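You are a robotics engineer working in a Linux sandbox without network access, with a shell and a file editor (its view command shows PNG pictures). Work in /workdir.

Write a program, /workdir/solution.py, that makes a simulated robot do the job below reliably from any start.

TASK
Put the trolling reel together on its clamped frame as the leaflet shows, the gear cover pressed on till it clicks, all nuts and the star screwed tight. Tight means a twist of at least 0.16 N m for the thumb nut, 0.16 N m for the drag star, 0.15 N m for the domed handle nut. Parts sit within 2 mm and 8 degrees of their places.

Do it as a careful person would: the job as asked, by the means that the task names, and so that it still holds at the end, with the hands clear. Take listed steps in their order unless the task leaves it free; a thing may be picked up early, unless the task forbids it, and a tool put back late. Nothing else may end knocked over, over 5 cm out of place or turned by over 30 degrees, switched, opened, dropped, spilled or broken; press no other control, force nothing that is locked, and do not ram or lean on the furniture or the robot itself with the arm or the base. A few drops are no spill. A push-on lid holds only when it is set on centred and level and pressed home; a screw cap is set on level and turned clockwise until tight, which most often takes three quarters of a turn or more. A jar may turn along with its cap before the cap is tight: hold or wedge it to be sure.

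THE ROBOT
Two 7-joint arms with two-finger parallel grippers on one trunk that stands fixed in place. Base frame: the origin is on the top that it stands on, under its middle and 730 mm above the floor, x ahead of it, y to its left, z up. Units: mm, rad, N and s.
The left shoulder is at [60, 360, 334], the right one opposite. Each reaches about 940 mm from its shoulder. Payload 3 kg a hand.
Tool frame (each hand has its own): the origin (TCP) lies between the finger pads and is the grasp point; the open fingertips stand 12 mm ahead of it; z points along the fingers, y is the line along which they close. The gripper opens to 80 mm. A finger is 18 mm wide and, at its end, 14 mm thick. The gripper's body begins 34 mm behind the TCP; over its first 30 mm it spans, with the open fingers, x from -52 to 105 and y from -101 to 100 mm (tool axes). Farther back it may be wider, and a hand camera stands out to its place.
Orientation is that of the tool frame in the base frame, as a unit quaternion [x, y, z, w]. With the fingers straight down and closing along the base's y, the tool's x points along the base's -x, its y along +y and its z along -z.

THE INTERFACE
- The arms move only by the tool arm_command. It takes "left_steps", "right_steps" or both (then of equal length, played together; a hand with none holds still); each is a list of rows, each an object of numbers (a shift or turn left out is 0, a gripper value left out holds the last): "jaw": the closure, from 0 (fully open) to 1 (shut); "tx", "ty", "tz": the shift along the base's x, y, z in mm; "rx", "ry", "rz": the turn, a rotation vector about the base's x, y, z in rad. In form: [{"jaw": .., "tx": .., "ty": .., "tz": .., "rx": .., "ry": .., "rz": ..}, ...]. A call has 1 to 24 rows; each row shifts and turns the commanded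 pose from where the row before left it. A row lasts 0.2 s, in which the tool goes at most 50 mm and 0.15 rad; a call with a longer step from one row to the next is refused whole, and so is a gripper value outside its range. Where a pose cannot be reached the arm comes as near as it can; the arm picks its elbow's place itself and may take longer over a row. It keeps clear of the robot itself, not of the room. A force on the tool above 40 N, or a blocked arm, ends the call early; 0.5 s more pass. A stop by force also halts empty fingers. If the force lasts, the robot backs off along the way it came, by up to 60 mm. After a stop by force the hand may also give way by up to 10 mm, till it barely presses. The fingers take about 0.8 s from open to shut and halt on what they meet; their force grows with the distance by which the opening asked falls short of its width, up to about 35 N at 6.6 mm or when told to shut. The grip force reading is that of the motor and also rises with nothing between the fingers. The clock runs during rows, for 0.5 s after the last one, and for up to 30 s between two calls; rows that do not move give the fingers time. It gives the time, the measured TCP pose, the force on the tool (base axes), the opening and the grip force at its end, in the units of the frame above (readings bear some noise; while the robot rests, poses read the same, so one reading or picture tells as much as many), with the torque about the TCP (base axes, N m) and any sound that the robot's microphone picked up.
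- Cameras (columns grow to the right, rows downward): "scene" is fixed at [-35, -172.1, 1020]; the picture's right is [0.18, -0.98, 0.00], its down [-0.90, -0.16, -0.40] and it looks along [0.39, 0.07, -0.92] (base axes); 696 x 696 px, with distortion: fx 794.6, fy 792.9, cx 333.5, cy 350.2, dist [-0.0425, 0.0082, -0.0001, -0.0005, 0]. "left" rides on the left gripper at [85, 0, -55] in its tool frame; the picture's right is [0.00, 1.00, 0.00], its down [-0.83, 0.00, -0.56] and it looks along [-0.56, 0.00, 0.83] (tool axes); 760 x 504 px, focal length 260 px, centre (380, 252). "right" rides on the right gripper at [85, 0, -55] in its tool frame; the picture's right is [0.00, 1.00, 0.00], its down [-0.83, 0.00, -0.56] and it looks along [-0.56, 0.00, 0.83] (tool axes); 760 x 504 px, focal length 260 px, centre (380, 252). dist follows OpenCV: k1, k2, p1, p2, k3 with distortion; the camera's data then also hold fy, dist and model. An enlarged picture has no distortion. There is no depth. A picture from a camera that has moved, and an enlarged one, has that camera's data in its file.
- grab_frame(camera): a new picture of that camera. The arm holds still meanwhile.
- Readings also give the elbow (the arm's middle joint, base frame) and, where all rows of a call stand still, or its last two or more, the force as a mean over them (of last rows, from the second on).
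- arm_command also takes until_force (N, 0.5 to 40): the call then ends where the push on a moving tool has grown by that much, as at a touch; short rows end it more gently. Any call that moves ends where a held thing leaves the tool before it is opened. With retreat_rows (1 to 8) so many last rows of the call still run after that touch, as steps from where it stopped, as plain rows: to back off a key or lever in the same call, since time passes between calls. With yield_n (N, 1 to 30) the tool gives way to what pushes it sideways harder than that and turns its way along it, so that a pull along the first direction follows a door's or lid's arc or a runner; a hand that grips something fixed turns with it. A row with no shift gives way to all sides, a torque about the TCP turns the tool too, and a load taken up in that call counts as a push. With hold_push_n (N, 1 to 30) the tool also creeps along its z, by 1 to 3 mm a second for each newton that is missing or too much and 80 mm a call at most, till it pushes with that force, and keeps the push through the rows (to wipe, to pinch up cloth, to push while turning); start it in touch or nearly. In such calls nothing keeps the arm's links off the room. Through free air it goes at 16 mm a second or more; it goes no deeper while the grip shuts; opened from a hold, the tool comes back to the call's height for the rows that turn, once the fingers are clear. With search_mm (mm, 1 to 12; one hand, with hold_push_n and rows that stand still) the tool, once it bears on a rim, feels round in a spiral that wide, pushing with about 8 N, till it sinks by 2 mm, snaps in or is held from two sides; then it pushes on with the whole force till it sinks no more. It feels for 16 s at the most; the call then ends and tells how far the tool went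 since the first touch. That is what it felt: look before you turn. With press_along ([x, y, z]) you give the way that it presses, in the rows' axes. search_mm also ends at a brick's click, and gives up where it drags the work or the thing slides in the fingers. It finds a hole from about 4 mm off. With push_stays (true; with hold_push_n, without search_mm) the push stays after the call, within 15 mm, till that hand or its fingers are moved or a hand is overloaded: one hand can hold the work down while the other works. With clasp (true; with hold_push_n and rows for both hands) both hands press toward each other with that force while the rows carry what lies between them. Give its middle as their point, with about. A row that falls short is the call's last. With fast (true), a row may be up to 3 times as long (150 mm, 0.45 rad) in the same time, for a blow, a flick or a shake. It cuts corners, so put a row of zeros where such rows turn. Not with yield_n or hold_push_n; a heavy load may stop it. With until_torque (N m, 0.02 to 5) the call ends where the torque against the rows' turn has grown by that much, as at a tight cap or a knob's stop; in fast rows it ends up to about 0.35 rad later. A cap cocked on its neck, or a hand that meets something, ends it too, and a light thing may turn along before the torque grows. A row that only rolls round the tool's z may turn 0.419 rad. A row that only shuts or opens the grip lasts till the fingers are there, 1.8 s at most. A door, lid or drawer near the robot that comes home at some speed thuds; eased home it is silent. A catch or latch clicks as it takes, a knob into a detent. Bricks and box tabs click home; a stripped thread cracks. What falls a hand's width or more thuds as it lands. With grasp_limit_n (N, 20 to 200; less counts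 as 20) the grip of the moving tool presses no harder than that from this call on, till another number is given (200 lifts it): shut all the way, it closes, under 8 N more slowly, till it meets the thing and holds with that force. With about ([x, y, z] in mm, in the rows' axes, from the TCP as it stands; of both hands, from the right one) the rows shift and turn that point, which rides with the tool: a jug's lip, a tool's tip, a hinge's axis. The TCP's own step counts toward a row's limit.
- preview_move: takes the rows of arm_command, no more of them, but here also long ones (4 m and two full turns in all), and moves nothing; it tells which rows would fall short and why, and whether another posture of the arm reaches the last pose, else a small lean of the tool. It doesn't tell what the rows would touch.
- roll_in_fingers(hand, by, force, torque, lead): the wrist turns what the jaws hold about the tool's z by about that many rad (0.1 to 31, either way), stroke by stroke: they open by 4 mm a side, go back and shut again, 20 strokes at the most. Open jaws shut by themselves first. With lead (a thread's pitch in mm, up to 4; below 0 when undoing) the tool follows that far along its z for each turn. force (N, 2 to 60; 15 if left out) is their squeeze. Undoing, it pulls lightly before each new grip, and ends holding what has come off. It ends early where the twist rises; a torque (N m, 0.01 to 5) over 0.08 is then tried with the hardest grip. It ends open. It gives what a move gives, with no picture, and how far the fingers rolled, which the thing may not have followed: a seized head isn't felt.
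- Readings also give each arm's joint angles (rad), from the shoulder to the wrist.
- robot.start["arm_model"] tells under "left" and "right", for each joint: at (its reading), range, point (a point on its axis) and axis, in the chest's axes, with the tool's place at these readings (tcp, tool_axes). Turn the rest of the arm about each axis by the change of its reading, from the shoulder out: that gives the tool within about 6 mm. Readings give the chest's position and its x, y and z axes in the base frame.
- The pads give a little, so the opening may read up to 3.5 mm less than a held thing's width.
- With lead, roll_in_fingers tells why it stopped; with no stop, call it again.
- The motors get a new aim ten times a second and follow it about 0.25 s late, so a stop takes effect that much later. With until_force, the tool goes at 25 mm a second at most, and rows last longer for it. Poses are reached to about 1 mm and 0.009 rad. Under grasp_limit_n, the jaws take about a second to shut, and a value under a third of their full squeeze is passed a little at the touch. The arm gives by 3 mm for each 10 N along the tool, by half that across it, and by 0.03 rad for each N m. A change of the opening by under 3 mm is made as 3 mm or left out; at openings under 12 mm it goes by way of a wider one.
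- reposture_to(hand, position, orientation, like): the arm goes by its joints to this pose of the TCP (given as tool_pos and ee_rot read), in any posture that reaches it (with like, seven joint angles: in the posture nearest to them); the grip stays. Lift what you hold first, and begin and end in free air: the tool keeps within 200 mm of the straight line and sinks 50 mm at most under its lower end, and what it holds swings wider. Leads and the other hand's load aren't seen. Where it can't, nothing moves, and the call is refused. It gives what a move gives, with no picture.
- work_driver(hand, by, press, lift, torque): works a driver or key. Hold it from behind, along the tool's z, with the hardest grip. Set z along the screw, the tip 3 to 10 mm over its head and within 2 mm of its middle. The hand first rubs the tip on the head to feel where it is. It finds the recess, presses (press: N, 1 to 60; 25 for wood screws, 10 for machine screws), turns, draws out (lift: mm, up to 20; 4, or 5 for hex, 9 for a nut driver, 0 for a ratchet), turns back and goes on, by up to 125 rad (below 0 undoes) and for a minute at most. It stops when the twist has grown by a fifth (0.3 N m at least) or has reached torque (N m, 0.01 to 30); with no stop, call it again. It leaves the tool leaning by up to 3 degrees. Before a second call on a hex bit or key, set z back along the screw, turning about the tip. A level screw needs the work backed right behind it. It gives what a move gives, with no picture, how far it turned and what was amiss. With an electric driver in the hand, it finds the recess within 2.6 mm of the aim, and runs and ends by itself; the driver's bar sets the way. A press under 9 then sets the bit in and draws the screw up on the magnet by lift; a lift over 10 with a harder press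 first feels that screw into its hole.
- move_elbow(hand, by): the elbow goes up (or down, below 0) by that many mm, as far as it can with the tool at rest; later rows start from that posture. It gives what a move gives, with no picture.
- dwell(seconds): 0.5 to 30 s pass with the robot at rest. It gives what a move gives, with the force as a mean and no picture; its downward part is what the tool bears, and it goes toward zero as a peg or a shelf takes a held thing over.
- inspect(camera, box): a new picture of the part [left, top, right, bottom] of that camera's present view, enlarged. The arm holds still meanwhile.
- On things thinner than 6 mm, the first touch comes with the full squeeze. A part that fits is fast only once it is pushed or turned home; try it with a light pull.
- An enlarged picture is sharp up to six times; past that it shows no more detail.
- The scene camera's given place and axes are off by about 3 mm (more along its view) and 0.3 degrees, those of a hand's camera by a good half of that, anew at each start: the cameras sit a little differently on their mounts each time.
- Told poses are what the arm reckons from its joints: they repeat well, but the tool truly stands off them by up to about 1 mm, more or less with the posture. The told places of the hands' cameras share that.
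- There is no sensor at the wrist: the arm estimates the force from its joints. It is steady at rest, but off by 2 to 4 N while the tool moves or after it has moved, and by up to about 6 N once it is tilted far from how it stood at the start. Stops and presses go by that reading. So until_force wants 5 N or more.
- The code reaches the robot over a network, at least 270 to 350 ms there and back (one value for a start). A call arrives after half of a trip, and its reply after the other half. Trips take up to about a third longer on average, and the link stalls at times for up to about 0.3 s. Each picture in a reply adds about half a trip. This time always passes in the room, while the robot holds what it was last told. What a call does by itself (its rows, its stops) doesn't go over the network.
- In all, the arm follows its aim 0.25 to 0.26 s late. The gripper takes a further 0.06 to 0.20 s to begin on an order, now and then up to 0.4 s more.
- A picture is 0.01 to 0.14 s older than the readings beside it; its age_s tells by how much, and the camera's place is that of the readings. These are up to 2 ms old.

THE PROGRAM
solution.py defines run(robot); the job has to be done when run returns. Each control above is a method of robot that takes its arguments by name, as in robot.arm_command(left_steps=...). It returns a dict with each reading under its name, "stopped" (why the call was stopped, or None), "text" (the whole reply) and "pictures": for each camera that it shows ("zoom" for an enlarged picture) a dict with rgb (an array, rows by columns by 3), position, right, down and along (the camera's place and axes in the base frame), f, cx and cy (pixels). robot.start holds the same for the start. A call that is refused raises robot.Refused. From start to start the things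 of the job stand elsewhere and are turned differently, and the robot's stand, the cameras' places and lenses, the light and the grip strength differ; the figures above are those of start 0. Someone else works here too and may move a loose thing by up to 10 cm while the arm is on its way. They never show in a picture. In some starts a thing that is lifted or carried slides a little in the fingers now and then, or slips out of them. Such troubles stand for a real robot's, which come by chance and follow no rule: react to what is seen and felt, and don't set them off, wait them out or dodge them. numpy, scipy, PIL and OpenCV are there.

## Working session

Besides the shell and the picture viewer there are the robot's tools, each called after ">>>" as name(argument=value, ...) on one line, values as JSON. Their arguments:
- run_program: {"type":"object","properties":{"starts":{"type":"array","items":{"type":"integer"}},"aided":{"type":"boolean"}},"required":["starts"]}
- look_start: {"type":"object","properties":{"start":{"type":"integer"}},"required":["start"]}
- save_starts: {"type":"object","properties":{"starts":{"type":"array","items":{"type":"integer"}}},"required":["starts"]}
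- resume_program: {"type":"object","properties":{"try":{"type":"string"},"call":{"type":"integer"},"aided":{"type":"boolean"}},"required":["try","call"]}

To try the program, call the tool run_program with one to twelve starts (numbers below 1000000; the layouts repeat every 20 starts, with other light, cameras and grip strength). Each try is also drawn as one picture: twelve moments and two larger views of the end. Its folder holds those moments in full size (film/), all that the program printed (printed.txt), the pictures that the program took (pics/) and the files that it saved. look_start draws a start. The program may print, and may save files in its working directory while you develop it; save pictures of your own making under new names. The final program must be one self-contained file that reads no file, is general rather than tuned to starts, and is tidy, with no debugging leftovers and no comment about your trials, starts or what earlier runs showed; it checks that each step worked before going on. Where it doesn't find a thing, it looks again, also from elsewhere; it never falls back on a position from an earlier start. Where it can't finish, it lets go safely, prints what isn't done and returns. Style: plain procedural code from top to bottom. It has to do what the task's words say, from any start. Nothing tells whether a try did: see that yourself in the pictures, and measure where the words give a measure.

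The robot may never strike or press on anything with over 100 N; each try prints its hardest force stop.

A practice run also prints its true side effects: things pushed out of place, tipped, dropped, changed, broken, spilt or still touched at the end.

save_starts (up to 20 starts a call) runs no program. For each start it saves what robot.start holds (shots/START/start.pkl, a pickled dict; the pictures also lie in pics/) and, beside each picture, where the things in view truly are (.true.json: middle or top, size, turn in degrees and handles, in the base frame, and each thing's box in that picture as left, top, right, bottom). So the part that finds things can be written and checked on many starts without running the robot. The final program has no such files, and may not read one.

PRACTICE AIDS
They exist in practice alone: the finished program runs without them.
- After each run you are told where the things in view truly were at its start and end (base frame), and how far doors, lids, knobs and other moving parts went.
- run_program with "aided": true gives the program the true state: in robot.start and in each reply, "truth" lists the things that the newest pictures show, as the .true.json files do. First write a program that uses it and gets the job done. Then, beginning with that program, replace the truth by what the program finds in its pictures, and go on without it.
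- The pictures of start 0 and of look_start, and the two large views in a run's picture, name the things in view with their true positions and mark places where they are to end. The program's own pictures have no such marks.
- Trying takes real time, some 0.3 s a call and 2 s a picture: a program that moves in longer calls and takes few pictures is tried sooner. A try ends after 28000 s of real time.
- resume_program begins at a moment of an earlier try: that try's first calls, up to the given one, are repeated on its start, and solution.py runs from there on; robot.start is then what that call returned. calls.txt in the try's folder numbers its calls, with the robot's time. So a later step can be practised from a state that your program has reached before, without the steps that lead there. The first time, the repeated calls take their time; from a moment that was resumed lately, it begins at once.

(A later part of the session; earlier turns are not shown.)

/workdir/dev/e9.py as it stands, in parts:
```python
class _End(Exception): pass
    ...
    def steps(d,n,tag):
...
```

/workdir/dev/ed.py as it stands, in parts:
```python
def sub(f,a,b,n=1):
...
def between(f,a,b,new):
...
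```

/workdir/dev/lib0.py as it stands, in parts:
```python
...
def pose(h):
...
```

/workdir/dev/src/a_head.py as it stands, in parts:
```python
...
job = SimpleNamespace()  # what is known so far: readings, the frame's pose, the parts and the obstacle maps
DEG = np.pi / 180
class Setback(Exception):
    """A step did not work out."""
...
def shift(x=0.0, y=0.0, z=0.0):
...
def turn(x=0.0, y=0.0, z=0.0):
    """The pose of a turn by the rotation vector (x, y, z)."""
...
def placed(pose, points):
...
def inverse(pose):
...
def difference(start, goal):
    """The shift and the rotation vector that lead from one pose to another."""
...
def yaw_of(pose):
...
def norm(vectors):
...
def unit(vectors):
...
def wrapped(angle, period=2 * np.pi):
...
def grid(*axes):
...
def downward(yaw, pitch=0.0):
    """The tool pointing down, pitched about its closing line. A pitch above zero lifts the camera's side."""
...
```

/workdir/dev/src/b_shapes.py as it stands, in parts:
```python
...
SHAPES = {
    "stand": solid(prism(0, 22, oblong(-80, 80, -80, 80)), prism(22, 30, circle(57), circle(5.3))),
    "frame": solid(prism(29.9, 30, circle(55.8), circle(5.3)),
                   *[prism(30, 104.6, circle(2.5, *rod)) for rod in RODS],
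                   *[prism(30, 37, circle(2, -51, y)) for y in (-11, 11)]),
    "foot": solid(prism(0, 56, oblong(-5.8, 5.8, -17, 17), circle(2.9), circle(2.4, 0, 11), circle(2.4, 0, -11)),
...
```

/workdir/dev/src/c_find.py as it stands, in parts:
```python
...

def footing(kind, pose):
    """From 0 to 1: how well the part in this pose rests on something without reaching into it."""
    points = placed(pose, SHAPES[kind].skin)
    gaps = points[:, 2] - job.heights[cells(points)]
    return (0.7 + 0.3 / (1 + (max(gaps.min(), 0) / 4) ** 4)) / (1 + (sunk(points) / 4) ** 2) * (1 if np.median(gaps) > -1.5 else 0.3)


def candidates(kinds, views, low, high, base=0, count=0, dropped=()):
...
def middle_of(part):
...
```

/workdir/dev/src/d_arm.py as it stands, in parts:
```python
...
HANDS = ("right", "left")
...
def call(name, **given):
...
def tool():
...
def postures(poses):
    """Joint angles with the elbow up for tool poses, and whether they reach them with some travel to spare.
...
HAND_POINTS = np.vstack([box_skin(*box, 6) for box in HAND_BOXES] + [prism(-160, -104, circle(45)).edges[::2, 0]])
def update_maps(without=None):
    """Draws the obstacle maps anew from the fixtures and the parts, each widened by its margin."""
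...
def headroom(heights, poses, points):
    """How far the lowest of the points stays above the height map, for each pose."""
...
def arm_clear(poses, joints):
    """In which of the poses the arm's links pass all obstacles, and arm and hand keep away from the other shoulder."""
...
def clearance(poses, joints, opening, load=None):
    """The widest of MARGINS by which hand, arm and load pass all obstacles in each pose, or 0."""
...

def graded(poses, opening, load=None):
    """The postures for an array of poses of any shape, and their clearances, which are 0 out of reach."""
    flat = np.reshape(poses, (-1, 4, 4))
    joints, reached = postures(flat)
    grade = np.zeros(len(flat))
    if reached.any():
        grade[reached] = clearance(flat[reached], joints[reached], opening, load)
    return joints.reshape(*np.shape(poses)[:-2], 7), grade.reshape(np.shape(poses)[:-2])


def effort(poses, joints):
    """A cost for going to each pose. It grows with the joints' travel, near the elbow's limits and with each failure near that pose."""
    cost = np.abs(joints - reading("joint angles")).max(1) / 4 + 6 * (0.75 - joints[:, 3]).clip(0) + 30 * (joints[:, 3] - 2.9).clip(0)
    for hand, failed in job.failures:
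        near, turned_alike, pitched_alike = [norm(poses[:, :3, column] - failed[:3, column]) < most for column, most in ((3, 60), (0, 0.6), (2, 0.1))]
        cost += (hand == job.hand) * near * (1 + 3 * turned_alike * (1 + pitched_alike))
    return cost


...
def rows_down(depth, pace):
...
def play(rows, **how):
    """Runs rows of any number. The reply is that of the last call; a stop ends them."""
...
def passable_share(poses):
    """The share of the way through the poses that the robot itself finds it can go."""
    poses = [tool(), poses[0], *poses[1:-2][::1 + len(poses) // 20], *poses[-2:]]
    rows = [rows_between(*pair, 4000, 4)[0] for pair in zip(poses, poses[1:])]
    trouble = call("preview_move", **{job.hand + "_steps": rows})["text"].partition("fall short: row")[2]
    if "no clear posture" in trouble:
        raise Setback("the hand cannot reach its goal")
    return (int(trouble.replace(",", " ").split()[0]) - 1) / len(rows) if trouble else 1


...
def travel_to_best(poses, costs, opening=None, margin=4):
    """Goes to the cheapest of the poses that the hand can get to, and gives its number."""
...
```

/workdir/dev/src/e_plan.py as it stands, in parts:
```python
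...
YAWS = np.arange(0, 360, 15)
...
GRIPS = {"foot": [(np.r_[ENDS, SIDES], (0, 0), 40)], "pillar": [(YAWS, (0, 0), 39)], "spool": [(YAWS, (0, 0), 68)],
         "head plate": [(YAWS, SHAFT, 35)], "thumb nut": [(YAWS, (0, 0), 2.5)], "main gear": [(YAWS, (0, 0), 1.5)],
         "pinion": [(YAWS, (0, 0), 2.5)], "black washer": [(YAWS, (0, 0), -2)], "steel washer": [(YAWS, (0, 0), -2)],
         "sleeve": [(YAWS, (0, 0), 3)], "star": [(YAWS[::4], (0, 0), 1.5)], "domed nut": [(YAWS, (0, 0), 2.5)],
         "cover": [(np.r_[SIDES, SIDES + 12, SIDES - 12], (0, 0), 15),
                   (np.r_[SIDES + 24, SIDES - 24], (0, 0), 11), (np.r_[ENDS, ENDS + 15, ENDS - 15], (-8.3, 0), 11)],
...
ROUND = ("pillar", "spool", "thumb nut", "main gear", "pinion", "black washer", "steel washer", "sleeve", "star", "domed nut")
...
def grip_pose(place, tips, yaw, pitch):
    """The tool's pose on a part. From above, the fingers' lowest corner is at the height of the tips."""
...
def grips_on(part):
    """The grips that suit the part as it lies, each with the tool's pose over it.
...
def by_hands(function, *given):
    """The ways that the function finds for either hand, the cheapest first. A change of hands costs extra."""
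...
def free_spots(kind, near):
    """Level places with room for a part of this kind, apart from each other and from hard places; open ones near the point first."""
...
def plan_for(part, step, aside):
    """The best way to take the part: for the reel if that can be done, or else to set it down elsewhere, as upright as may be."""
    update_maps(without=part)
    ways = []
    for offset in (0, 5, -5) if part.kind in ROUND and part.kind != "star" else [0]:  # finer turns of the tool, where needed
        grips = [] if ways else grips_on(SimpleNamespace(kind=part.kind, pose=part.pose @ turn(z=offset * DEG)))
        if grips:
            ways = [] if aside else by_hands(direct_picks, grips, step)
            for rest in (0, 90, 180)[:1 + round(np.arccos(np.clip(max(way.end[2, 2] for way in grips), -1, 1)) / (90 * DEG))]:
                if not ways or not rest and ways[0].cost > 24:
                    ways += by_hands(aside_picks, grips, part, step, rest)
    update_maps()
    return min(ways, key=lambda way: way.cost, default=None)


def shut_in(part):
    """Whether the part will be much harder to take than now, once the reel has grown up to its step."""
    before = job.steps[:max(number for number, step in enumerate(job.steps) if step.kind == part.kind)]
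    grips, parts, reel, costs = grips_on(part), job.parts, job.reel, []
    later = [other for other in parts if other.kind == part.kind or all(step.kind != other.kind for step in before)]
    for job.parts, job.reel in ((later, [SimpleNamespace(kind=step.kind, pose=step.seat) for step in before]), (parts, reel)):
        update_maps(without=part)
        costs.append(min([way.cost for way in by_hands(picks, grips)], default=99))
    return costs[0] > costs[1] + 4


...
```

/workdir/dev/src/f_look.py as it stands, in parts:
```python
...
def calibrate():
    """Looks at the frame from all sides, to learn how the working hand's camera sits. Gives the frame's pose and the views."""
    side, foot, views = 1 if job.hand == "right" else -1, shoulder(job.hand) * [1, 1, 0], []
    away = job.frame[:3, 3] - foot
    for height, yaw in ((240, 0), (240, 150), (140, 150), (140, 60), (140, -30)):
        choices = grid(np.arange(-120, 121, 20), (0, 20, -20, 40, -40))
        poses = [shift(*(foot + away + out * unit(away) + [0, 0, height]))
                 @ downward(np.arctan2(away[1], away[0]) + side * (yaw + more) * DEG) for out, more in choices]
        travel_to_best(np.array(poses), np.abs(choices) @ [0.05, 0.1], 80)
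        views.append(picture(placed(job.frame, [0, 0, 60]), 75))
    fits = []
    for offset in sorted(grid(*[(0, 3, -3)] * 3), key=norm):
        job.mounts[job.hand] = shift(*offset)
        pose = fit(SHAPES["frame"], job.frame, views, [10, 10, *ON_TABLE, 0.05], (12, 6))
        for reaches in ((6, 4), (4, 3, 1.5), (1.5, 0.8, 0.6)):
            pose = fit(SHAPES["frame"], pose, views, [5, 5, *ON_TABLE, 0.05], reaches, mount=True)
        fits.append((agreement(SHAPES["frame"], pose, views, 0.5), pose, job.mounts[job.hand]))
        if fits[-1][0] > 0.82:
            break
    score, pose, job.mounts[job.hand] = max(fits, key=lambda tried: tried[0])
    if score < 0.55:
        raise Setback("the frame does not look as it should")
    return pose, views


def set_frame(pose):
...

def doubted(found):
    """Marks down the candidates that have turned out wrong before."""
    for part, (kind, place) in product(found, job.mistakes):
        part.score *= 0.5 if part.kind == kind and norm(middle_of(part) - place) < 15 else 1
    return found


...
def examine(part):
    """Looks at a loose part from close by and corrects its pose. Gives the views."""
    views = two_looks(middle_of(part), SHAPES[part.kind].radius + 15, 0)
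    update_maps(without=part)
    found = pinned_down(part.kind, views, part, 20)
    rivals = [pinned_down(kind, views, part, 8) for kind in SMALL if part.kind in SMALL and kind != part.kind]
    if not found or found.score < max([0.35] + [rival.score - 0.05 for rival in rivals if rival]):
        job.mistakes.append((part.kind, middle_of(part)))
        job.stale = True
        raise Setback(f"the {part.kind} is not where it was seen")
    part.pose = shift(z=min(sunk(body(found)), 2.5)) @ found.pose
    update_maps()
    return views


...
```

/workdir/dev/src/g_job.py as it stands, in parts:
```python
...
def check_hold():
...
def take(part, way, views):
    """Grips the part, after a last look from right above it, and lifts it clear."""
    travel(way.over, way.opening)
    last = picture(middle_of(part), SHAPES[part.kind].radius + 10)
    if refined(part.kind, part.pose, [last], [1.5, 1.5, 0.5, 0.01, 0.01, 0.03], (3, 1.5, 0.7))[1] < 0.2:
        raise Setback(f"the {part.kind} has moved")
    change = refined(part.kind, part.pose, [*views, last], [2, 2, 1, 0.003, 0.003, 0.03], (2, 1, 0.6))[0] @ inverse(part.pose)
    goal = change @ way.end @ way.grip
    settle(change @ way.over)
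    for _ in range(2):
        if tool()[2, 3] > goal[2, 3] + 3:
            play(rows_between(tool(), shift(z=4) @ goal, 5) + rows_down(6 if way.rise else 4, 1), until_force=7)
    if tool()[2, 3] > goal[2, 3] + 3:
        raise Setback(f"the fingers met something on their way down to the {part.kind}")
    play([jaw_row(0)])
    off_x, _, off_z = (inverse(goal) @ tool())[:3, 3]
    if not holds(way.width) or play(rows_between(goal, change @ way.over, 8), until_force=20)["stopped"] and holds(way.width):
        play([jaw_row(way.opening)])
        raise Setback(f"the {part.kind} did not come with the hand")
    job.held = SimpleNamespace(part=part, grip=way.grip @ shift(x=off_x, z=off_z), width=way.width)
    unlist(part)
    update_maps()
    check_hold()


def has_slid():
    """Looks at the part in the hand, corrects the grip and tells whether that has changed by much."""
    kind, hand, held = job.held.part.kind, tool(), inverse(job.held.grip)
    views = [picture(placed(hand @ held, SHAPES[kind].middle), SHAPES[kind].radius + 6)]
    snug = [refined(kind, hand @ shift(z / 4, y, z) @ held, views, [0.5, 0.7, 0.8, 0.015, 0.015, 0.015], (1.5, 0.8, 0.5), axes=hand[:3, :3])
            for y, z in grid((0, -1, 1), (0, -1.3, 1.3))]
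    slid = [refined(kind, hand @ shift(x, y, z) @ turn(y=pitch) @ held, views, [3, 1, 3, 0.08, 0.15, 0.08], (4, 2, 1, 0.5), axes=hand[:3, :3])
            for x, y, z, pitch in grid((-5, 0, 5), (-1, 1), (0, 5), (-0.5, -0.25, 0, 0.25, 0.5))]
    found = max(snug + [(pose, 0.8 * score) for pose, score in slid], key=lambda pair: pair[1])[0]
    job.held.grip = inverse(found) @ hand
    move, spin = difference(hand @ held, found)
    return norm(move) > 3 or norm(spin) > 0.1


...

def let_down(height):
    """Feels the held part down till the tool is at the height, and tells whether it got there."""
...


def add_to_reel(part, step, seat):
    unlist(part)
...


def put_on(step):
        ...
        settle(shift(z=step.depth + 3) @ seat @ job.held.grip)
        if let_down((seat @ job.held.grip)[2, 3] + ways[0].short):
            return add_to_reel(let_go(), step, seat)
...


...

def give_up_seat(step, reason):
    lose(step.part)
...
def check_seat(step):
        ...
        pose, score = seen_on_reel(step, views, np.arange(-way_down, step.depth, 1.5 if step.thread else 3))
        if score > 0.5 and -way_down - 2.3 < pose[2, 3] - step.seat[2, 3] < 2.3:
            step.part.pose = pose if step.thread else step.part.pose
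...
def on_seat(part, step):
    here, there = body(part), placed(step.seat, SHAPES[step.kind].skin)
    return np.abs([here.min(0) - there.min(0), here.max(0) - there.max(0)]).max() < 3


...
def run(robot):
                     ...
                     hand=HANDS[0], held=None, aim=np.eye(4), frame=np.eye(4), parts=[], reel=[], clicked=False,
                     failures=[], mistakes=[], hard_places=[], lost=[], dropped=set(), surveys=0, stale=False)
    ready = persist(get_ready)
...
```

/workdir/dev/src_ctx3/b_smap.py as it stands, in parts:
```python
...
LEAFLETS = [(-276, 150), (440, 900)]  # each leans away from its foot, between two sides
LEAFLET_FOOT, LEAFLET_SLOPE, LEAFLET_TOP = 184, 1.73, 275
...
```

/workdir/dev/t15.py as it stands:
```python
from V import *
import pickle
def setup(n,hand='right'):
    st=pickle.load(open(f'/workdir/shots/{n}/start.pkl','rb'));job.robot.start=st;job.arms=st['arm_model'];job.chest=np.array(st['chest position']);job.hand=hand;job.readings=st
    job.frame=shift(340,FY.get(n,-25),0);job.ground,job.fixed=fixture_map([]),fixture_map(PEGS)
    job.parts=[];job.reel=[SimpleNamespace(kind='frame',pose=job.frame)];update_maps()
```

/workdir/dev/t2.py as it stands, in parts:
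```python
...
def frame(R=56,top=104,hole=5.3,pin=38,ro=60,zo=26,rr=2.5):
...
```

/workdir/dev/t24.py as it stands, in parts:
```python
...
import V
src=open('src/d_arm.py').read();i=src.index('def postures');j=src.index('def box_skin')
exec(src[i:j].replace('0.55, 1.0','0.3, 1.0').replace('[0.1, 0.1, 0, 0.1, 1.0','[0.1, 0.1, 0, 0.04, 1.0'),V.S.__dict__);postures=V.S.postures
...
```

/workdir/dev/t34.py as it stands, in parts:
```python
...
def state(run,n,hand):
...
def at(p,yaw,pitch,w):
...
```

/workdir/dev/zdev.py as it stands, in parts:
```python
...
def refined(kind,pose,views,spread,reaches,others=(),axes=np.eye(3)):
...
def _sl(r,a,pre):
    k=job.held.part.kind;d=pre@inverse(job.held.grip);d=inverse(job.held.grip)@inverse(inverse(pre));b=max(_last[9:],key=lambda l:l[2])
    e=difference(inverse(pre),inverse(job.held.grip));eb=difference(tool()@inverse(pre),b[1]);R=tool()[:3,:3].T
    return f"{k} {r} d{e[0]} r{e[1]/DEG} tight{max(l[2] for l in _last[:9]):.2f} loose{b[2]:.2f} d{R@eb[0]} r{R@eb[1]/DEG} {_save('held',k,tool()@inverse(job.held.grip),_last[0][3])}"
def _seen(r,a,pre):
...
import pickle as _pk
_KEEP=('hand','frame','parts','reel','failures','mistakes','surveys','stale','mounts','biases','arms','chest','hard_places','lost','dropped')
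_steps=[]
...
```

```bash
cd /workdir/dev; python3 - <<'E'
from ed import *
# calibrate
sub('f_look.py','''        choices = grid(np.arange(-120, 121, 20), (0, 20, -20, 40, -40))
        poses = [shift(*(foot + away + out * unit(away) + [0, 0, height]))
                 @ downward(np.arctan2(away[1], away[0]) + side * (yaw + more) * DEG) for out, more in choices]
        travel_to_best(np.array(poses), np.abs(choices) @ [0.05, 0.1], 80)
''','''        choices = grid(np.arange(-140, 141, 20), (0, 30, 60), (0, 20, -20, 40, -40))
        poses = [shift(*(foot + away + out * unit(away) + [ahead, 0, height]))
                 @ downward(np.arctan2(away[1], away[0]) + side * (yaw + more) * DEG) for out, ahead, more in choices]
        travel_to_best(np.array(poses), np.abs(choices) @ [0.05, 0.05, 0.1], 80)
''')
# ban
sub('d_arm.py','''    joints, reached = postures(flat)
    grade = np.zeros(len(flat))
''','''    joints, reached = postures(flat)
    for hand, barred in job.barred:
        reached &= (hand != job.hand) | ~np.all(nearness(flat, barred, 25, 0.35), 0)
    grade = np.zeros(len(flat))
''')
sub('d_arm.py','''def graded(poses, opening, load=None):
    """The postures for an array of poses of any shape, and their clearances, which are 0 out of reach."""''','''def nearness(poses, other, distance, angle):
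    """Which of the poses lie near the other one, which are turned like it and which are pitched like it."""
    return [norm(poses[:, :3, column] - other[:3, column]) < most for column, most in ((3, distance), (0, angle), (2, 0.1))]


def graded(poses, opening, load=None):
    """The postures for an array of poses of any shape, and their clearances, which are 0 out of reach."""''')
sub('d_arm.py','''[norm(poses[:, :3, column] - failed[:3, column]) < most for column, most in ((3, 60), (0, 0.6), (2, 0.1))]''','nearness(poses, failed, 60, 0.6)')
sub('d_arm.py','''    if "no clear posture" in trouble:
''','''    if "no clear posture" in trouble:
        job.barred.append((job.hand, poses[-1]))
''')
sub('g_job.py','failures=[], mistakes=[]','failures=[], barred=[], mistakes=[]')
# shut_in
sub('e_plan.py','''    """Whether the part will be much harder to take than now, once the reel has grown up to its step."""''','''    """Whether the part will be much harder to take than now, or in few ways only, once the reel has grown up to its step."""''')
sub('e_plan.py','''        costs.append(min([way.cost for way in by_hands(picks, grips)], default=99))
    return costs[0] > costs[1] + 4''','''        costs.append([way.cost for way in by_hands(picks, grips)] + [99])
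    return len(costs[0]) < 10 or costs[0][0] > costs[1][0] + 4''')
# deeper grips
sub('e_plan.py','"main gear": [(YAWS, (0, 0), 1.5)]','"main gear": [(YAWS, (0, 0), -4)]')
sub('e_plan.py','"black washer": [(YAWS, (0, 0), -2)], "steel washer": [(YAWS, (0, 0), -2)]','"black washer": [(YAWS, (0, 0), -5)], "steel washer": [(YAWS, (0, 0), -4)]')
sub('e_plan.py','"star": [(YAWS[::4], (0, 0), 1.5)]','"star": [(YAWS[::4], (0, 0), -3)]')
# recover
sub('g_job.py','''    update_maps()
    for spot in free_spots(job.held.part.kind''','''    call("dwell", seconds=1)
    update_maps()
    for spot in free_spots(job.held.part.kind''')
# leaflet
sub('c_find.py','''def footing(kind, pose):
    """From 0 to 1: how well the part in this pose rests on something without reaching into it."""
    points = placed(pose, SHAPES[kind].skin)
''','''def footing(kind, pose):
    """From 0 to 1: how well the part in this pose rests on something without reaching into it. On a leaflet it is only drawn."""
    x, y, _ = placed(inverse(job.frame) @ pose, SHAPES[kind].middle)
    if kind != "stand" and x > LEAFLET_FOOT and any(front < y < back for front, back in LEAFLETS):
        return 0
    points = placed(pose, SHAPES[kind].skin)
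''')
# examine threshold
sub('f_look.py','''    if not found or found.score < max([0.35] + [rival.score - 0.05 for rival in rivals if rival]):''','''    least = 0.42 if doubts(part) > 1 else 0.5
    if not found or found.score < max([least] + [rival.score - 0.05 for rival in rivals if rival]):''')
sub('f_look.py','''def doubted(found):
    """Marks down the candidates that have turned out wrong before."""
    for part, (kind, place) in product(found, job.mistakes):
        part.score *= 0.5 if part.kind == kind and norm(middle_of(part) - place) < 15 else 1
    return found
''','''def doubts(part):
    """How often a part of this kind was looked for in vain at this place."""
    return sum(part.kind == kind and norm(middle_of(part) - place) < 15 for kind, place in job.mistakes)


def doubted(found):
    for part in found:
        part.score /= 2 ** doubts(part)
    return found
''')
sub('g_job.py','(3, 1.5, 0.7))[1] < 0.2:','(3, 1.5, 0.7))[1] < 0.3:')
# askew
sub('g_job.py','''def give_up_seat(step, reason):''','''def askew(pose, step):
    """How far the step's part is turned from its seat, where that matters."""
    return 0 if step.kind in ROUND else abs(wrapped(yaw_of(pose) - yaw_of(step.seat), np.pi))


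def give_up_seat(step, reason):''')
sub('g_job.py','''-way_down - 2.3 < pose[2, 3] - step.seat[2, 3] < 2.3:''','''-way_down - 2.3 < pose[2, 3] - step.seat[2, 3] < 2.3 and askew(pose, step) < 6 * DEG:''')
sub('g_job.py','''here.max(0) - there.max(0)]).max() < 3
''','''here.max(0) - there.max(0)]).max() < 3 and askew(part.pose, step) < 4 * DEG
''')
# let_down
between('g_job.py','def let_down(height):','def add_to_reel','''def let_down(goal):
    """Feels the held part down till the tool is at the goal, and tells whether it got there."""
    for _ in range(2):
        play(rows_down(tool()[2, 3] - goal[2, 3] + 1.5, 2), until_force=7)
        check_hold()
        if tool()[2, 3] > goal[2, 3] + 2.2:
            play(rows_down(0, 1) * 3, hold_push_n=10, search_mm=3, press_along=[0, 0, -1])
        move, spin = difference(goal, tool())
        if norm(move[:2]) > 6 or norm(spin[:2]) > 0.09:
            break
        if move[2] < 2.2:
            return True
    return False


''')
sub('g_job.py','if let_down((seat @ job.held.grip)[2, 3] + ways[0].short):','if let_down(shift(z=ways[0].short) @ seat @ job.held.grip):')
# held yaw
sub('g_job.py','''    snug = [refined(kind, hand @ shift(z / 4, y, z) @ held, views, [0.5, 0.7, 0.8, 0.015, 0.015, 0.015], (1.5, 0.8, 0.5), axes=hand[:3, :3])
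            for y, z in grid((0, -1, 1), (0, -1.3, 1.3))]
''','''    snug = [refined(kind, hand @ shift(z / 4, y, z) @ held @ turn(z=yaw), views, [0.5, 0.7, 0.8, 0.015, 0.015, 0.015], (1.5, 0.8, 0.5), axes=hand[:3, :3])
            for y, z, yaw in grid((0, -1, 1), (0, -1.3, 1.3), (0, -0.05, 0.05) if kind == "cover" else [0])]
''')
E
sed -i "s/'failures','mistakes'/'failures','barred','mistakes'/; s/b=max(_last\[9:\]/b=max(_last[-60:]/; s/for l in _last\[:9\]/for l in _last[:-60]/" zdev.py; grep -n "failures" V.py; cat V.py | head -30
```

```text
10:job.mounts={k:np.eye(4) for k in('left','right','scene')};job.biases={k:np.zeros(3) for k in job.mounts};job.failures=[];job.unseen=0;job.held=None;job.hard_places=[];job.dropped=set()
"""dev helpers: loads the source pieces as one module"""
import sys,glob,json,types,cv2,numpy as np,os,time
sys.path.insert(0,'/workdir/dev')
import vt,mock
from mont import mont
S=types.ModuleType('S')
for f in sorted(glob.glob('/workdir/dev/src/*.py')): exec(compile(open(f).read(),f,'exec'),S.__dict__)
globals().update({k:v for k,v in S.__dict__.items() if not k.startswith('__')})
np.set_printoptions(precision=2,suppress=True,linewidth=170)
job.mounts={k:np.eye(4) for k in('left','right','scene')};job.biases={k:np.zeros(3) for k in job.mounts};job.failures=[];job.unseen=0;job.held=None;job.hard_places=[];job.dropped=set()
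import pickle;job.robot=SimpleNamespace(start=pickle.load(open('/workdir/shots/0/start.pkl','rb')))
NAMES={'reel pillar':'pillar','reel foot':'foot','wound reel spool':'spool','reel head plate':'head plate','small pinion':'pinion','main gear':'main gear','black drag washer':'black washer','steel washer':'steel washer','white spacer sleeve':'sleeve','reel handle':'handle','thumb nut':'thumb nut','gear cover':'cover','drag star':'star','domed handle nut':'domed nut'}
FY={3:-225,13:-225,6:-425,10:-425}
RUNS={int(d.split('start')[1]):d for d in sorted(glob.glob('/workdir/runs/01[56]_*'))}
def zooms(d):
    fs=sorted(glob.glob(d+'/pics/*_zoom.png'),key=lambda f:int(os.path.basename(f).split('_')[0]))
    out=[]
    for f in fs:
        v=view_of(vt.load(f),'right');v.name=os.path.basename(f)[:-9];out.append(v)
    return out
def true_parts(n):
    out=[]
    for t in mock.truth(n):
        if t['name'] in NAMES:
            k=NAMES[t['name']];yaw=(t['yaw']+90)*DEG
            if k=='cover': yaw=(t['yaw']+90)*DEG
            out.append(SimpleNamespace(kind=k,centre=np.array(t['centre']),tilt=t['tilt'],pose=shift(*t['centre'])@turn(z=yaw)@shift(*-SHAPES[k].middle)))
    return out
def overlay(view,shape,pose,size=400,pad=8,others=(),gamma=.7,text='',col=(0,255,0)):
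    into=inverse(eye_of(view))@pose
```

```bash
cd /workdir; grep -h -B2 -A1 "search_mm" runs/031_start82/log.txt | sed -e 's/   */ /g' -e 's/\[ /[/g' -e 's/q3.*q7 [-0-9.]*//' | sed -n 6,22p| cut -c1-330; grep -h "search_mm" runs/031_*/log.txt | grep -o "stopped in.*" | sort | uniq -c
```

```text
1213 . l arm [369.4 -27.2 173.1] y-134.0 t1.4 F [0.4 1.1 0.3] Tz0.17 w 41.8  
1216 . l arm until_for=7 [369.7 -27.2 155.1] y-134.1 t1.4 F [0.5 2. 2.7] Tz0.23 w 41.8  stopped in row 12 (left hand): UF; ~ now lies on the row's line, as far along as t
1221 . l arm hold_push=10 search_mm=3 [370.9 -25.7 140.4] y-134.0 t1.4 F [-0.2 -0.3 0. ] Tz0.07 w 41.8  the left tool went since the first touch: [1.0, 1.5, -14.6] | stopped in row 3 (left hand): it sank and bears again, or is held from two sides; ~ is now the measured one
1223 . l arm until_for=7 [370.9 -25.6 132.6] y-134.0 t1.4 F [0.3 -0.7 0.4] Tz0.07 w 41.8  
--
1368 . r arm [370.1 -25.6 169.6] y-135.1 t0.8 F [-0.1 0.4 0. ] Tz0.09 w 34.0  
1372 . r arm until_for=7 [370.4 -25. 152.1] y-135.1 t0.8 F [-0.3 -0.7 0.1] Tz0.13 w 34.0  stopped in row 12 (right hand): UF; ~ now lies on the row's line, as far along as 
1377 . r arm hold_push=10 search_mm=3 [369.5 -25.3 121.9] y-135.1 t1.2 F [-0.3 0.3 0.5] Tz0.00 w 34.0  the right tool went since the first touch: [-0.8, -0.5, -30.1] | stopped in row 3 (right hand): it sank and bears again, or is held from two sides; ~ is now the measured one
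1379 . r arm [369.5 -25.3 121.9] y-135.1 t1.2 F [-0.3 0.2 0.5] Tz0.00 w 43.0  
--
1429 . r arm [370.5 -25.2 172. ] y-135.3 t0.5 F [0.3 -0.4 -2.3] Tz0.07 w 30.0  
1431 . r arm until_for=7 [370.5 -24.6 158.3] y-135.3 t0.5 F [0.3 -1.9 -0.5] Tz0.02 w 30.0  stopped in row 9 (right hand): UF; ~ now lies on the row's line, as far along as t
1436 . r arm hold_push=10 search_mm=3 [369.9 -25.5 121.8] y-135.3 t0.2 F [-0.2 -1.3 -2. ] Tz0.11 w 30.0  the right tool went since the first touch: [-0.7, -0.9, -36.4] | stopped in row 3 (right hand): it sank and bears again, or is held from two sides; ~ is now the measured one
1438 . r arm [369.9 -25.6 121.8] y-135.3 t0.2 F [-0.7 -1.3 -1.2] Tz0.11 w 39.1  
--
1514 . l arm [372.5 -24.6 175.4] y-120.1 t9.4 F [-0.4 0.1 0.4] Tz0.13 w 14.5  
1517 . l arm until_for=7 [372.6 -24.4 156.8] y-120.1 t9.4 F [-0.7 0.2 2.1] Tz0.00 w 14.5  stopped in row 12 (left hand): UF; ~ now lies on the row's line, as far along as t
     29 stopped in row 3 (left hand): it sank and bears again, or is held from two sides; ~ is now the measured one
      1 stopped in row 3 (left hand): the force on the tool passed its limit at 40 N (the readings are from after the stop); ~ is now the mea
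     18 stopped in row 3 (right hand): it sank and bears again, or is held from two sides; ~ is now the measured one
      1 stopped in row 3 (right hand): the force on the tool passed its limit at 40 N (the readings are from after the stop); ~ is now the me
      1 stopped in row 3 (right hand): the force on the tool passed its limit at 45 N (the readings are from after the stop); ~ is now the me
```

```bash
cd /workdir/dev; export OMP_NUM_THREADS=1; sed -i 's/job.failures=\[\];job.unseen=0;job.held=None;job.hard/job.failures=[];job.barred=[];job.mistakes=[];job.unseen=0;job.held=None;job.hard/' V.py; cat > t40.py <<'E'
from t34 import *
G=calibrate.__globals__
def ttb(poses,costs,opening=None,margin=4):
    joints,grade=graded(poses,opening);total=np.where(grade>=margin,costs+effort(poses,joints)+8/np.maximum(grade,1),np.inf)
    k=total.argmin();print('  ',job.hand,int((grade>=margin).sum()),poses[k][:3,3],'%.0f'%(yaw_of(poses[k])/DEG),'%.1f'%total[k],joints[k].round(2))
G['travel_to_best']=ttb
G['picture']=lambda *a:None
def stop(*a,**k): raise Setback('x')
G['fit']=stop
for n in (6,3,0):
  for dx,dy in((0,0),(-4,-4)) if n==6 else ((0,0),):
    for h in HANDS:
        setup(n,h);job.frame=shift(dx,dy)@job.frame;job.reel=[];job.unseen=105;set_frame(job.frame);print(n)
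        try: calibrate()
        except Setback: pass
E
python3 t40.py; cat > t41.py <<'E'
from t34 import *
state('031_start93',4,'right');job.barred=[]
at((400,-300,300),0,0,80);job.readings['left_joint angles']=job.robot.start['left_joint angles']
for p in job.parts:
    if norm(middle_of(p)-job.frame[:3,3])<220: print(p.kind,middle_of(p),shut_in(p))
p=[p for p in job.parts if p.kind=='pinion'][0]
job.barred=[('left',shift(201.5,-285.3,41.2)@downward(-7*DEG,20*DEG))]
print(shut_in(p));w=plan_for(p,job.steps[9],True);print(w.hand,w.yaw,w.pitch,w.cost,w.over[:3,3],yaw_of(w.over)/DEG)
update_maps(without=p)
for w in by_hands(picks,grips_on(p))[:12]: print(w.hand,w.pitch,'%.0f %.1f'%(yaw_of(w.over)/DEG,w.cost))
E
python3 t41.py
```

```text
6
   right 170 [ 370. -425.  240.] -13 2.6 [-0.21 -0.61 -0.    2.91  0.    0.84  0.02]
   right 170 [ 370. -425.  240.] 137 2.5 [-0.21 -0.61  0.    2.91  0.    0.84 -2.6 ]
   right 133 [ 398.45 -438.57  140.  ] 137 3.8 [-0.23 -0.19  0.    2.89  0.    0.44 -2.62]
   right 137 [ 398.45 -438.57  140.  ] 47 3.8 [-0.23 -0.19  0.    2.89  0.    0.44 -1.05]
   right 136 [ 398.45 -438.57  140.  ] -43 4.0 [-0.23 -0.19 -0.    2.89  0.    0.44  0.52]
6
   left 50 [ 349.84 -368.49  240.  ] -70 5.2 [ 1.19  0.94 -0.    0.87  0.    1.34 -0.04]
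   left 50 [ 349.84 -368.49  240.  ] 140 5.8 [ 1.19  0.94  0.    0.87  0.    1.34 -2.65]
   left 55 [ 356.56 -387.32  140.  ] 140 5.4 [ 1.19  1.19  0.    0.66  0.    1.29 -2.65]
   left 55 [ 356.56 -387.32  140.  ] -130 5.0 [ 1.19  1.19 -0.    0.66  0.    1.29 -1.08]
   left 55 [ 356.56 -387.32  140.  ] -40 4.8 [ 1.19  1.19 -0.    0.66  0.    1.29  0.49]
6
   right 165 [ 366. -429.  240.] -14 2.8 [-0.22 -0.62 -0.    2.91  0.    0.85  0.02]
   right 165 [ 366. -429.  240.] 136 2.8 [-0.22 -0.62  0.    2.91  0.    0.85 -2.6 ]
   right 133 [ 394.21 -443.55  140.  ] 136 3.9 [-0.25 -0.2   0.    2.9   0.    0.44 -2.62]
   right 137 [ 394.21 -443.55  140.  ] 46 3.9 [-0.25 -0.2   0.    2.9   0.    0.44 -1.05]
   right 136 [ 394.21 -443.55  140.  ] -44 4.0 [-0.24 -0.2   0.    2.9   0.    0.44  0.52]
6
   left 50 [ 346.19 -372.37  240.  ] -71 5.2 [ 1.2   0.95 -0.    0.83  0.    1.35 -0.04]
   left 50 [ 346.19 -372.37  240.  ] 139 5.8 [ 1.2   0.95 -0.    0.84  0.    1.35 -2.65]
   left 55 [ 346.19 -372.37  140.  ] 139 5.8 [ 1.2   1.03  0.    0.95  0.    1.16 -2.65]
   left 55 [ 346.19 -372.37  140.  ] -131 5.4 [ 1.2   1.03 -0.    0.95  0.    1.16 -1.08]
   left 55 [ 346.19 -372.37  140.  ] -41 5.2 [ 1.2   1.03 -0.    0.95  0.    1.16  0.49]
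3
   right 185 [ 340. -225.  240.] 26 1.3 [ 0.45 -0.63 -0.    2.92  0.    0.85  0.  ]
   right 185 [ 340. -225.  240.] 176 1.8 [ 0.45 -0.63  0.    2.92  0.    0.85 -2.62]
   right 151 [ 376.03 -207.63  140.  ] 176 3.1 [ 0.45 -0.18 -0.    2.88  0.    0.44 -2.62]
   right 151 [ 376.03 -207.63  140.  ] 86 2.7 [ 0.45 -0.18 -0.    2.88  0.    0.44 -1.05]
   right 155 [ 376.03 -207.63  140.  ] -4 2.7 [ 0.45 -0.18 -0.    2.88  0.    0.44  0.52]
3
   left 215 [ 340. -225.  240.] -64 0.7 [ 1.12  0.39  0.    1.78 -0.    0.97  0.  ]
   left 215 [ 340. -225.  240.] 146 1.3 [ 1.12  0.39 -0.    1.78 -0.    0.97 -2.62]
   left 220 [ 340. -225.  140.] 146 1.3 [ 1.12  0.54 -0.    1.83 -0.    0.78 -2.62]
   left 220 [ 340. -225.  140.] -124 0.9 [ 1.12  0.54  0.    1.83 -0.    0.78 -1.05]
   left 220 [ 340. -225.  140.] -34 0.6 [ 1.12  0.54 -0.    1.83 -0.    0.78  0.52]
0
   right 225 [340. -25. 240.] 50 0.7 [ 0.87 -0.2  -0.    2.55  0.    0.79 -0.  ]
   right 225 [340. -25. 240.] -160 1.1 [ 0.87 -0.2  -0.    2.55  0.    0.79 -2.62]
   right 225 [340. -25. 140.] -160 1.1 [ 0.87  0.04  0.    2.61  0.    0.49 -2.62]
   right 225 [340. -25. 140.] 110 0.7 [ 0.87  0.04 -0.    2.61  0.    0.49 -1.05]
   right 225 [340. -25. 140.] 20 0.7 [ 0.87  0.04 -0.    2.61  0.    0.49  0.52]
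0
   left 225 [340. -25. 240.] -54 0.7 [ 0.94 -0.08 -0.    2.43  0.    0.8   0.  ]
   left 225 [340. -25. 240.] 156 1.3 [ 0.94 -0.08  0.    2.43  0.    0.8  -2.62]
   left 225 [340. -25. 140.] 156 1.3 [ 0.94  0.13  0.    2.48  0.    0.53 -2.62]
   left 225 [340. -25. 140.] -114 0.9 [ 0.94  0.13  0.    2.48  0.    0.53 -1.05]
   left 225 [340. -25. 140.] -24 0.7 [0.94 0.13 0.   2.48 0.   0.53 0.52]
nominal [[ 0.17 -0.61  0.    2.74 -0.    1.01  0.17]] [ True] [16.]
cover [ 333.42 -351.69   19.95] False
head plate [ 444.46 -394.62   43.87] False
steel washer [267.06 -90.29   8.97] False
thumb nut [ 482.24 -163.65    6.46] False
domed nut [ 159.71 -172.26    8.3 ] False
black washer [ 349.38 -101.64   18.25] False
pinion [ 199.26 -285.07    7.37] True
TrueTraceback (most recent call last):
  File "/workdir/dev/t41.py", line 8, in <module>
    print(shut_in(p));w=plan_for(p,job.steps[9],True);print(w.hand,w.yaw,w.pitch,w.cost,w.over[:3,3],yaw_of(w.over)/DEG)
                                                            ^^^^^^
AttributeError: 'NoneType' object has no attribute 'hand'
```

```bash
cd /workdir/dev; export OMP_NUM_THREADS=1; cat > t42.py <<'E'
from t34 import *
def table(p,op=None):
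    update_maps(without=p);_,place,tips=GRIPS[p.kind][0]
    yaws=np.arange(0,360,5)*DEG;w=2*SHAPES[p.kind].radius
    for job.hand in HANDS:
        for pitch in (0,10,-10,20,-20,30,-30,38,-38,45,-45,52,-52,58):
            poses=np.array([[shift(*p.pose[:3,3])@shift(z=r)@grip_pose(place,tips,y,pitch*DEG) for r in (0,12,24)] for y in yaws]).reshape(-1,4,4)
            j,reached=postures(poses);arm=arm_clear(poses,j).reshape(-1,3).all(1);g=clearance(poses,j,(16,23)).reshape(-1,3).min(1);reached=reached.reshape(-1,3).all(1)
            hand=(headroom(job.maps[1],poses,HAND_POINTS)>1).reshape(-1,3).all(1)
            print(job.hand[0],'%4d'%pitch,''.join('.' if not r else 'h' if not h else 'a' if not a else 'f124'[int(np.log2(x))+1 if x else 0] if x<8 else 'X' for r,a,h,x in zip(reached,arm,hand,g)))
if __name__=='__main__':
    state('031_start93',4,'right');job.barred=[]
    at((400,-300,300),0,0,80);job.readings['left_joint angles']=job.robot.start['left_joint angles']
    p=[p for p in job.parts if p.kind=='pinion'][0]
    table(p)
    print([(q.kind,middle_of(q)[:2].round()) for q in job.parts])
E
python3 t42.py; grep -m3 -h "PREVIEW" ../runs/031_start93/log.txt | cut -c1-100; grep -h -B3 -A3 -m1 "no clear posture" ../runs/031_start93/calls.txt | cut -c1-600
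```

```text
nominal [[ 0.17 -0.61  0.    2.74 -0.    1.01  0.17]] [ True] [16.]
r    0 ........................................................................
r   10 ........................................................................
r  -10 ........................................................................
r   20 ........................................................................
r  -20 ........................................................................
r   30 hhhhhhhhhhhhhhh......................................................hhh
r  -30 .................................hhhhhhhhhhhhhhhhhh.....................
r   38 hhhhhhhhhhhhhhhhhhhhhhh......................................hhhhhhhhhhh
r  -38 .........................hhhhhhhhhhhhhhhhhhhhhhhhhhhhhhhhhh.............
r   45 hhhhhhhhhhhhhhhhhhhhhhhhhh................................hhhhhhhhhhhhhh
r  -45 ......................hhhhhhhhhhhhhhhhhhhhhhhhhhhhhhhhhhhhhhhh..........
r   52 hhhhhhhhhhhhhhhhhhhhhhhhhhhhh..........................hhhhhhhhhhhhhhhhh
r  -52 ...................hhhhhhhhhhhhhhhhhhhhhhhhhhhhhhhhhhhhhhhhhhhhhh.......
r   58 hhhhhhhhhhhhhhhhhhhhhhhhhhhhhhh......................hhhhhhhhhhhhhhhhhhh
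l    0 hhhhhhhh........hhhhhhhhhhhhhhhhhhaaaahhhhhhhhhaaahhhhhhhhhhhhhhhhhhhhhh
l   10 hhhhhhhhhhh.......hhhhhhhhhhhhhhhhhhhhhhhhhhhhhhhhhhhhhhhhhhhhhhhhhhhaah
l  -10 hhhhh..........hhhhhhhhhhhhhhhhhhahhhhhhhhhhhhhhaaahhhhhhhhhhhhhhhhhhhhh
l   20 hhhhhhhhhhhhhhh.........hhhhhhhhhhhhhhhhhhhhhhhhhhhhhhhhhhhhhhhhhhhhhh2h
l  -20 hh............hhhhhhhhhhhhhhhhhhhhhhhhhhhhhhhhhhhhhhhh......hhhhhhhhhhhh
l   30 hhhhhhhhhhhhhhhhh........hhhhhhhhhhhhhhhhhhhhhhhhhhhhhhhhhhhhhhhhhhhhhhh
l  -30 ..............hhhhhhhhhhhhhhhhhhhhhhhhhhhhhhhhhhhhhhh........hhhhhhhh...
l   38 hhhhhhhhhhhhhhhh..........hhhhhhhhhhhhhhhhhhhhhhhhhhh........hhhhhhhhhhh
l  -38 ..............hhh........hhhhhhhhhhhhhhhhhhhhhhhhhhh....................
l   45 hhhhhhhhhhhhhh..............hhhhhhhhhhhhhhhhhhhhh................hhhhhhh
l  -45 .............................hhhhhhhhhhhhhhhhhhhhh......................
l   52 hhhhhhhhhhhh.................hhhhhhhhhhhhhhhhh......................hhhh
l  -52 ................................hhhhhhhhhhhhhhhh........................
l   58 hhhhhhhhhhhh..................hhhhhhhhhhhhhhh........................hhh
[('cover', array([ 333., -352.])), ('handle', array([ 187., -484.])), ('head plate', array([ 444., -395.])), ('star', array([ 330., -462.])), ('sleeve', array([ 413., -550.])), ('steel washer', array([267., -90.])), ('thumb nut', array([501.,  24.])), ('thumb nut', array([558.,  -1.])), ('thumb nut', array([ 482., -164.])), ('domed nut', array([ 160., -172.])), ('black washer', array([ 349., -102.])), ('main gear', array([ 329., -547.])), ('pinion', array([ 199., -285.]))]
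527   PREVIEW l [ 201.5 -285.3   41.2] y-7.0 t20.0 left hand would fall short: row 15 (row 15: the a
1597   PREVIEW l [ 201.7 -285.2   41.1] y-7.0 t20.0 left hand would fall short: row 15 (row 15: the 
1643   PREVIEW l [ 201.5 -285.3   40.9] y-7.0 t20.0 left hand would fall short: row 15 (row 15: the 
```

```bash
cd /workdir/dev; export OMP_NUM_THREADS=1; cat > t43.py <<'E'
from t42 import *
state('031_start93',0,'right');job.barred=[]
at((400,-300,300),0,0,80);job.readings['left_joint angles']=job.robot.start['left_joint angles']
p=[p for p in job.parts if p.kind=='pinion'][0];p.pose=shift(199.3,-285,0)
table(p)
job.parts=[p]
table(p)
E
python3 t43.py | grep -v "^. *[-0-9]* \.*$"; ls -d ../runs/*_start13 ../runs/*_start73 2>/dev/null; grep -h -E "pinion" $(ls -d ../runs/*_start13 | tail -1)/log.txt | grep -v survey | cut -c1-160 | head; sed -n 1,3p ../runs/031_start93/calls.txt | cut -c1-300; ls ../runs/031_start93/film
```

```text
nominal [[ 0.17 -0.61  0.    2.74 -0.    1.01  0.17]] [ True] [16.]
r   30 hhhhhhhhhh22hhh......................................................hhh
r  -30 .................................hhhhhhhhhhhhhhhhhh.....................
r   38 hhhhhhhhhhhhhhhhhhhhhhh......................................hhhhhhhhhhh
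r  -38 .........................hhhhhhhhhhhhhhhhhhhhhhhhhhhhhhhhhh.............
r   45 hhhhhhhhhhhhhhhhhhhhhhhhhh................................hhhhhhhhhhhhhh
r  -45 ......................hhhhhhhhhhhhhhhhhhhhhhhhhhhhhhhhhhhhhhhhh.........
r   52 hhhhhhhhhhhhhhhhhhhhhhhhhhhhh..........................hhhhhhhhhhhhhhhhh
r  -52 ...................hhhhhhhhhhhhhhhhhhhhhhhhhhhhhhhhhhhhhhhhhhhhhh.......
r   58 hhhhhhhhhhhhhhhhhhhhhhhhhhhhhhhh.....................hhhhhhhhhhhhhhhhhhh
l    0 hhhhhhhh........hhhhhhhhhhhhhhhhhhhhhhhhhhhhhhhaaahhhhhhhhhhhhhhhhhhhhhh
l   10 hhhhhhhhhhh.......hhhhhhhhhhhhhhhhhhhhhhhhhhhhhhhhhhhhhhhhhhhhhhhhhhhhhh
l  -10 hhhhh..........hhhhhhhhhhhhhhhhhhhhhhhhhhhhhhhaaaaahhhhhhhhhhhhhhhhhhhhh
l   20 hhhhhhhhhhhhhhh.........hhhhhhhhhhhhhhhhhhhhhhhhhhhhhhhhhhhhhhhhhhhhhhhh
l  -20 hh............hhhhhhhhhhhhhhhhhhhhhhhhhhhhhhhhhhhhhhhh......hhhhhhhhhhhh
l   30 hhhhhhhhhh22hhhhh........hhhhhhhhhhhhhhhhhhhhhhhhhhhhhhhhhhhhhhhhhhhhhhh
l  -30 ..............hhhhhhhhhhhhhhhhhhhhhhhhhhhhhhhhhhhhhhh........hhhhhhhh...
l   38 hhhhhhhhhhhhhhhh..........hhhhhhhhhhhhhhhhhhhhhhhhhhh........hhhhhhhhhhh
l  -38 ..............hhh........hhhhhhhhhhhhhhhhhhhhhhhhhhh....................
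l   45 hhhhhhhhhhhhhh..............hhhhhhhhhhhhhhhhhhhhh................hhhhhhh
l  -45 .............................hhhhhhhhhhhhhhhhhhhhh......................
l   52 hhhhhhhhhhhh.................hhhhhhhhhhhhhhhhh......................hhhh
l  -52 ................................hhhhhhhhhhhhhhhh........................
l   58 hhhhhhhhhhhh..................hhhhhhhhhhhhhhh........................hhh
r   30 hhhhhhhhhh22hhh......................................................hhh
r  -30 .................................hhhhhhhhhhhhhhhhhh.....................
r   38 hhhhhhhhhhhhhhhhhhhhhhh......................................hhhhhhhhhhh
r  -38 .........................hhhhhhhhhhhhhhhhhhhhhhhhhhhhhhhhhh.............
r   45 hhhhhhhhhhhhhhhhhhhhhhhhhh................................hhhhhhhhhhhhhh
r  -45 ......................hhhhhhhhhhhhhhhhhhhhhhhhhhhhhhhhhhhhhhhhh.........
r   52 hhhhhhhhhhhhhhhhhhhhhhhhhhhhh..........................hhhhhhhhhhhhhhhhh
r  -52 ...................hhhhhhhhhhhhhhhhhhhhhhhhhhhhhhhhhhhhhhhhhhhhhh.......
r   58 hhhhhhhhhhhhhhhhhhhhhhhhhhhhhhhh.....................hhhhhhhhhhhhhhhhhhh
l    0 hhhhhhhh........hhhhhhhhhhhhhhhhhhaaaaaaaahhhaaaaahhhhhhhhhhhhhhhhhhhhhh
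l   10 hhhhhhhhhhh.......hhhhhhhhhhhhhhhhhhhhhhhhhhhhhhhhhhhhhhhhhhhhhhhhhhhaah
l  -10 hhhhh..........hhhhhhhhhhhhhhhhhhahhhhhhhhhhhhaaaaahhhhhhhhhhhhhhhhhhhhh
l   20 hhhhhhhhhhhhhhh.........hhhhhhhhhhhhhhhhhhhhhhhhhhhhhhhhhhhhhhhhhhhhhh4h
l  -20 hh............hhhhhhhhhhhhhhhhhhhhhhhhhhhhhhhhhhhhhhhh......hhhhhhhhhhhh
l   30 hhhhhhhhhh22hhhhh........hhhhhhhhhhhhhhhhhhhhhhhhhhhhhhhhhhhhhhhhhhhhhhh
l  -30 ..............hhhhhhhhhhhhhhhhhhhhhhhhhhhhhhhhhhhhhhh........hhhhhhhh...
l   38 hhhhhhhhhhhhhhhh..........hhhhhhhhhhhhhhhhhhhhhhhhhhh........hhhhhhhhhhh
l  -38 ..............hhh........hhhhhhhhhhhhhhhhhhhhhhhhhhh....................
l   45 hhhhhhhhhhhhhh..............hhhhhhhhhhhhhhhhhhhhh................hhhhhhh
l  -45 .............................hhhhhhhhhhhhhhhhhhhhh......................
l   52 hhhhhhhhhhhh.................hhhhhhhhhhhhhhhhh......................hhhh
l  -52 ................................hhhhhhhhhhhhhhhh........................
l   58 hhhhhhhhhhhh..................hhhhhhhhhhhhhhh........................hhh
../runs/016_start13
1 0.8 s preview_move
2 6.5 s arm_command
3 9.7 s arm_command
00_0s.png
01_52s.png
02_109s.png
03_197s.png
04_317s.png
05_512s.png
06_840s.png
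07_1033s.png
08_1276s.png
09_1580s.png
10_1959s.png
11_2294s.pnggrep: ../runs/016_start13/log.txt: No such file or directory
```

```bash
cd /workdir/dev; cat x_probe.py; ls ../runs/030*; head -c 1500 ../runs/030*/printed.txt
```

```text
def run(robot):
    import re
    vars(job).update(robot=robot, readings=robot.start, arms=robot.start["arm_model"], chest=np.array(robot.start["chest position"]),
                     mounts={hand: np.eye(4) for hand in HANDS}, biases={hand: np.zeros(3) for hand in HANDS},
                     hand=HANDS[0], held=None, aim=np.eye(4), frame=shift(340,-425), parts=[], reel=[], clicked=False,
                     failures=[], mistakes=[], hard_places=[], lost=[], dropped=set(), surveys=0, stale=False)
    job.unseen=120;set_frame(job.frame)
    out=open('probe.txt','w',buffering=1)
    def pv(P):
        P=[tool(),*P];rows=[rows_between(*p,4000,4)[0] for p in zip(P,P[1:])]
        t=_call("preview_move",**{job.hand+"_steps":rows})["text"]
        if 'fall short' not in t: return '  ok '
        m=re.search(r'short by ([\d.]+) mm and ([\d.]+)',t)
        why='A' if 'other arm' in t else 'B' if 'body' in t else 'S' if 'itself' in t else 'R'
        seen.add(re.sub(r'[\d.]+','',t.partition('(row')[2])[:200])
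        return f"{why}{float(m[1]):3.0f}{'+' if 'another posture' in t else '-'}"
    seen=set()
    job.hand='left';park();job.hand='right'
    travel(shift(420,-360,220)@downward(-1))
    print('RIGHT vertical; columns r',file=out)
    for z in (20,60,115,180):
        for yaw in (0,-60,-120,-180,60):
            print('z',z,'yaw',yaw,*[pv([shift(420,-360,z)@downward((yaw-57)/2*DEG),shift(400,-360,z)@downward(yaw*DEG),shift(60+(r+340)/2,-360,z)@downward(yaw*DEG),shift(60+r,-360,z)@downward(yaw*DEG)]) for r in (300,270,240,210,180,150,130)],file=out)
    print('RIGHT pitched yaw 0, z 50',file=out)
    for pitch in (15,30,45,60):
        print('pitch',pitch,*[pv([shift(420,-360,50)@downward(-.5),shift(400,-360,50)@downward(0,pitch*DEG),shift(60+r,-360,50)@downward(0,pitch*DEG)]) for r in (240,210,180,150,130,115)],file=out)
    foot=shoulder('right')[:2]
    for bearing,far,high in ((115,600,350),(85,400,400),(150,600,350)):
        job.hand='right';travel(shift(*foot,high)@turn(z=-bearing*DEG)@shift(x=far)@downward(0))
        job.hand='left';travel(shift(340,-150,200)@downward(0))
        print('LEFT, right parked',bearing,far,job.readings['right_joint angles'],'columns x at y=-374 | (289,-425)',file=out)
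        for z in (50,120):
            for yaw,pitch in ((0,0),(0,20),(0,40),(45,0),(45,30),(90,0),(90,30),(-90,-30),(180,0),(-135,0)):
                T=downward(yaw*DEG,pitch*DEG);mid=[shift(340,-200,160)@downward(yaw*DEG/2,0)]
                print('z',z,'yaw',yaw,'p',pitch,*[pv(mid+[shift(x+40,y+40,z+20)@T,shift(x,y,z)@T]) for x,y in ((280,-374),(240,-374),(196,-374),(289,-425),(207,-442))],file=out)
        park()
    print(*seen,sep='\n',file=out)
calls.txt
film
film.png
log.txt
pics
printed.txt
probe.txt
solution.py
```

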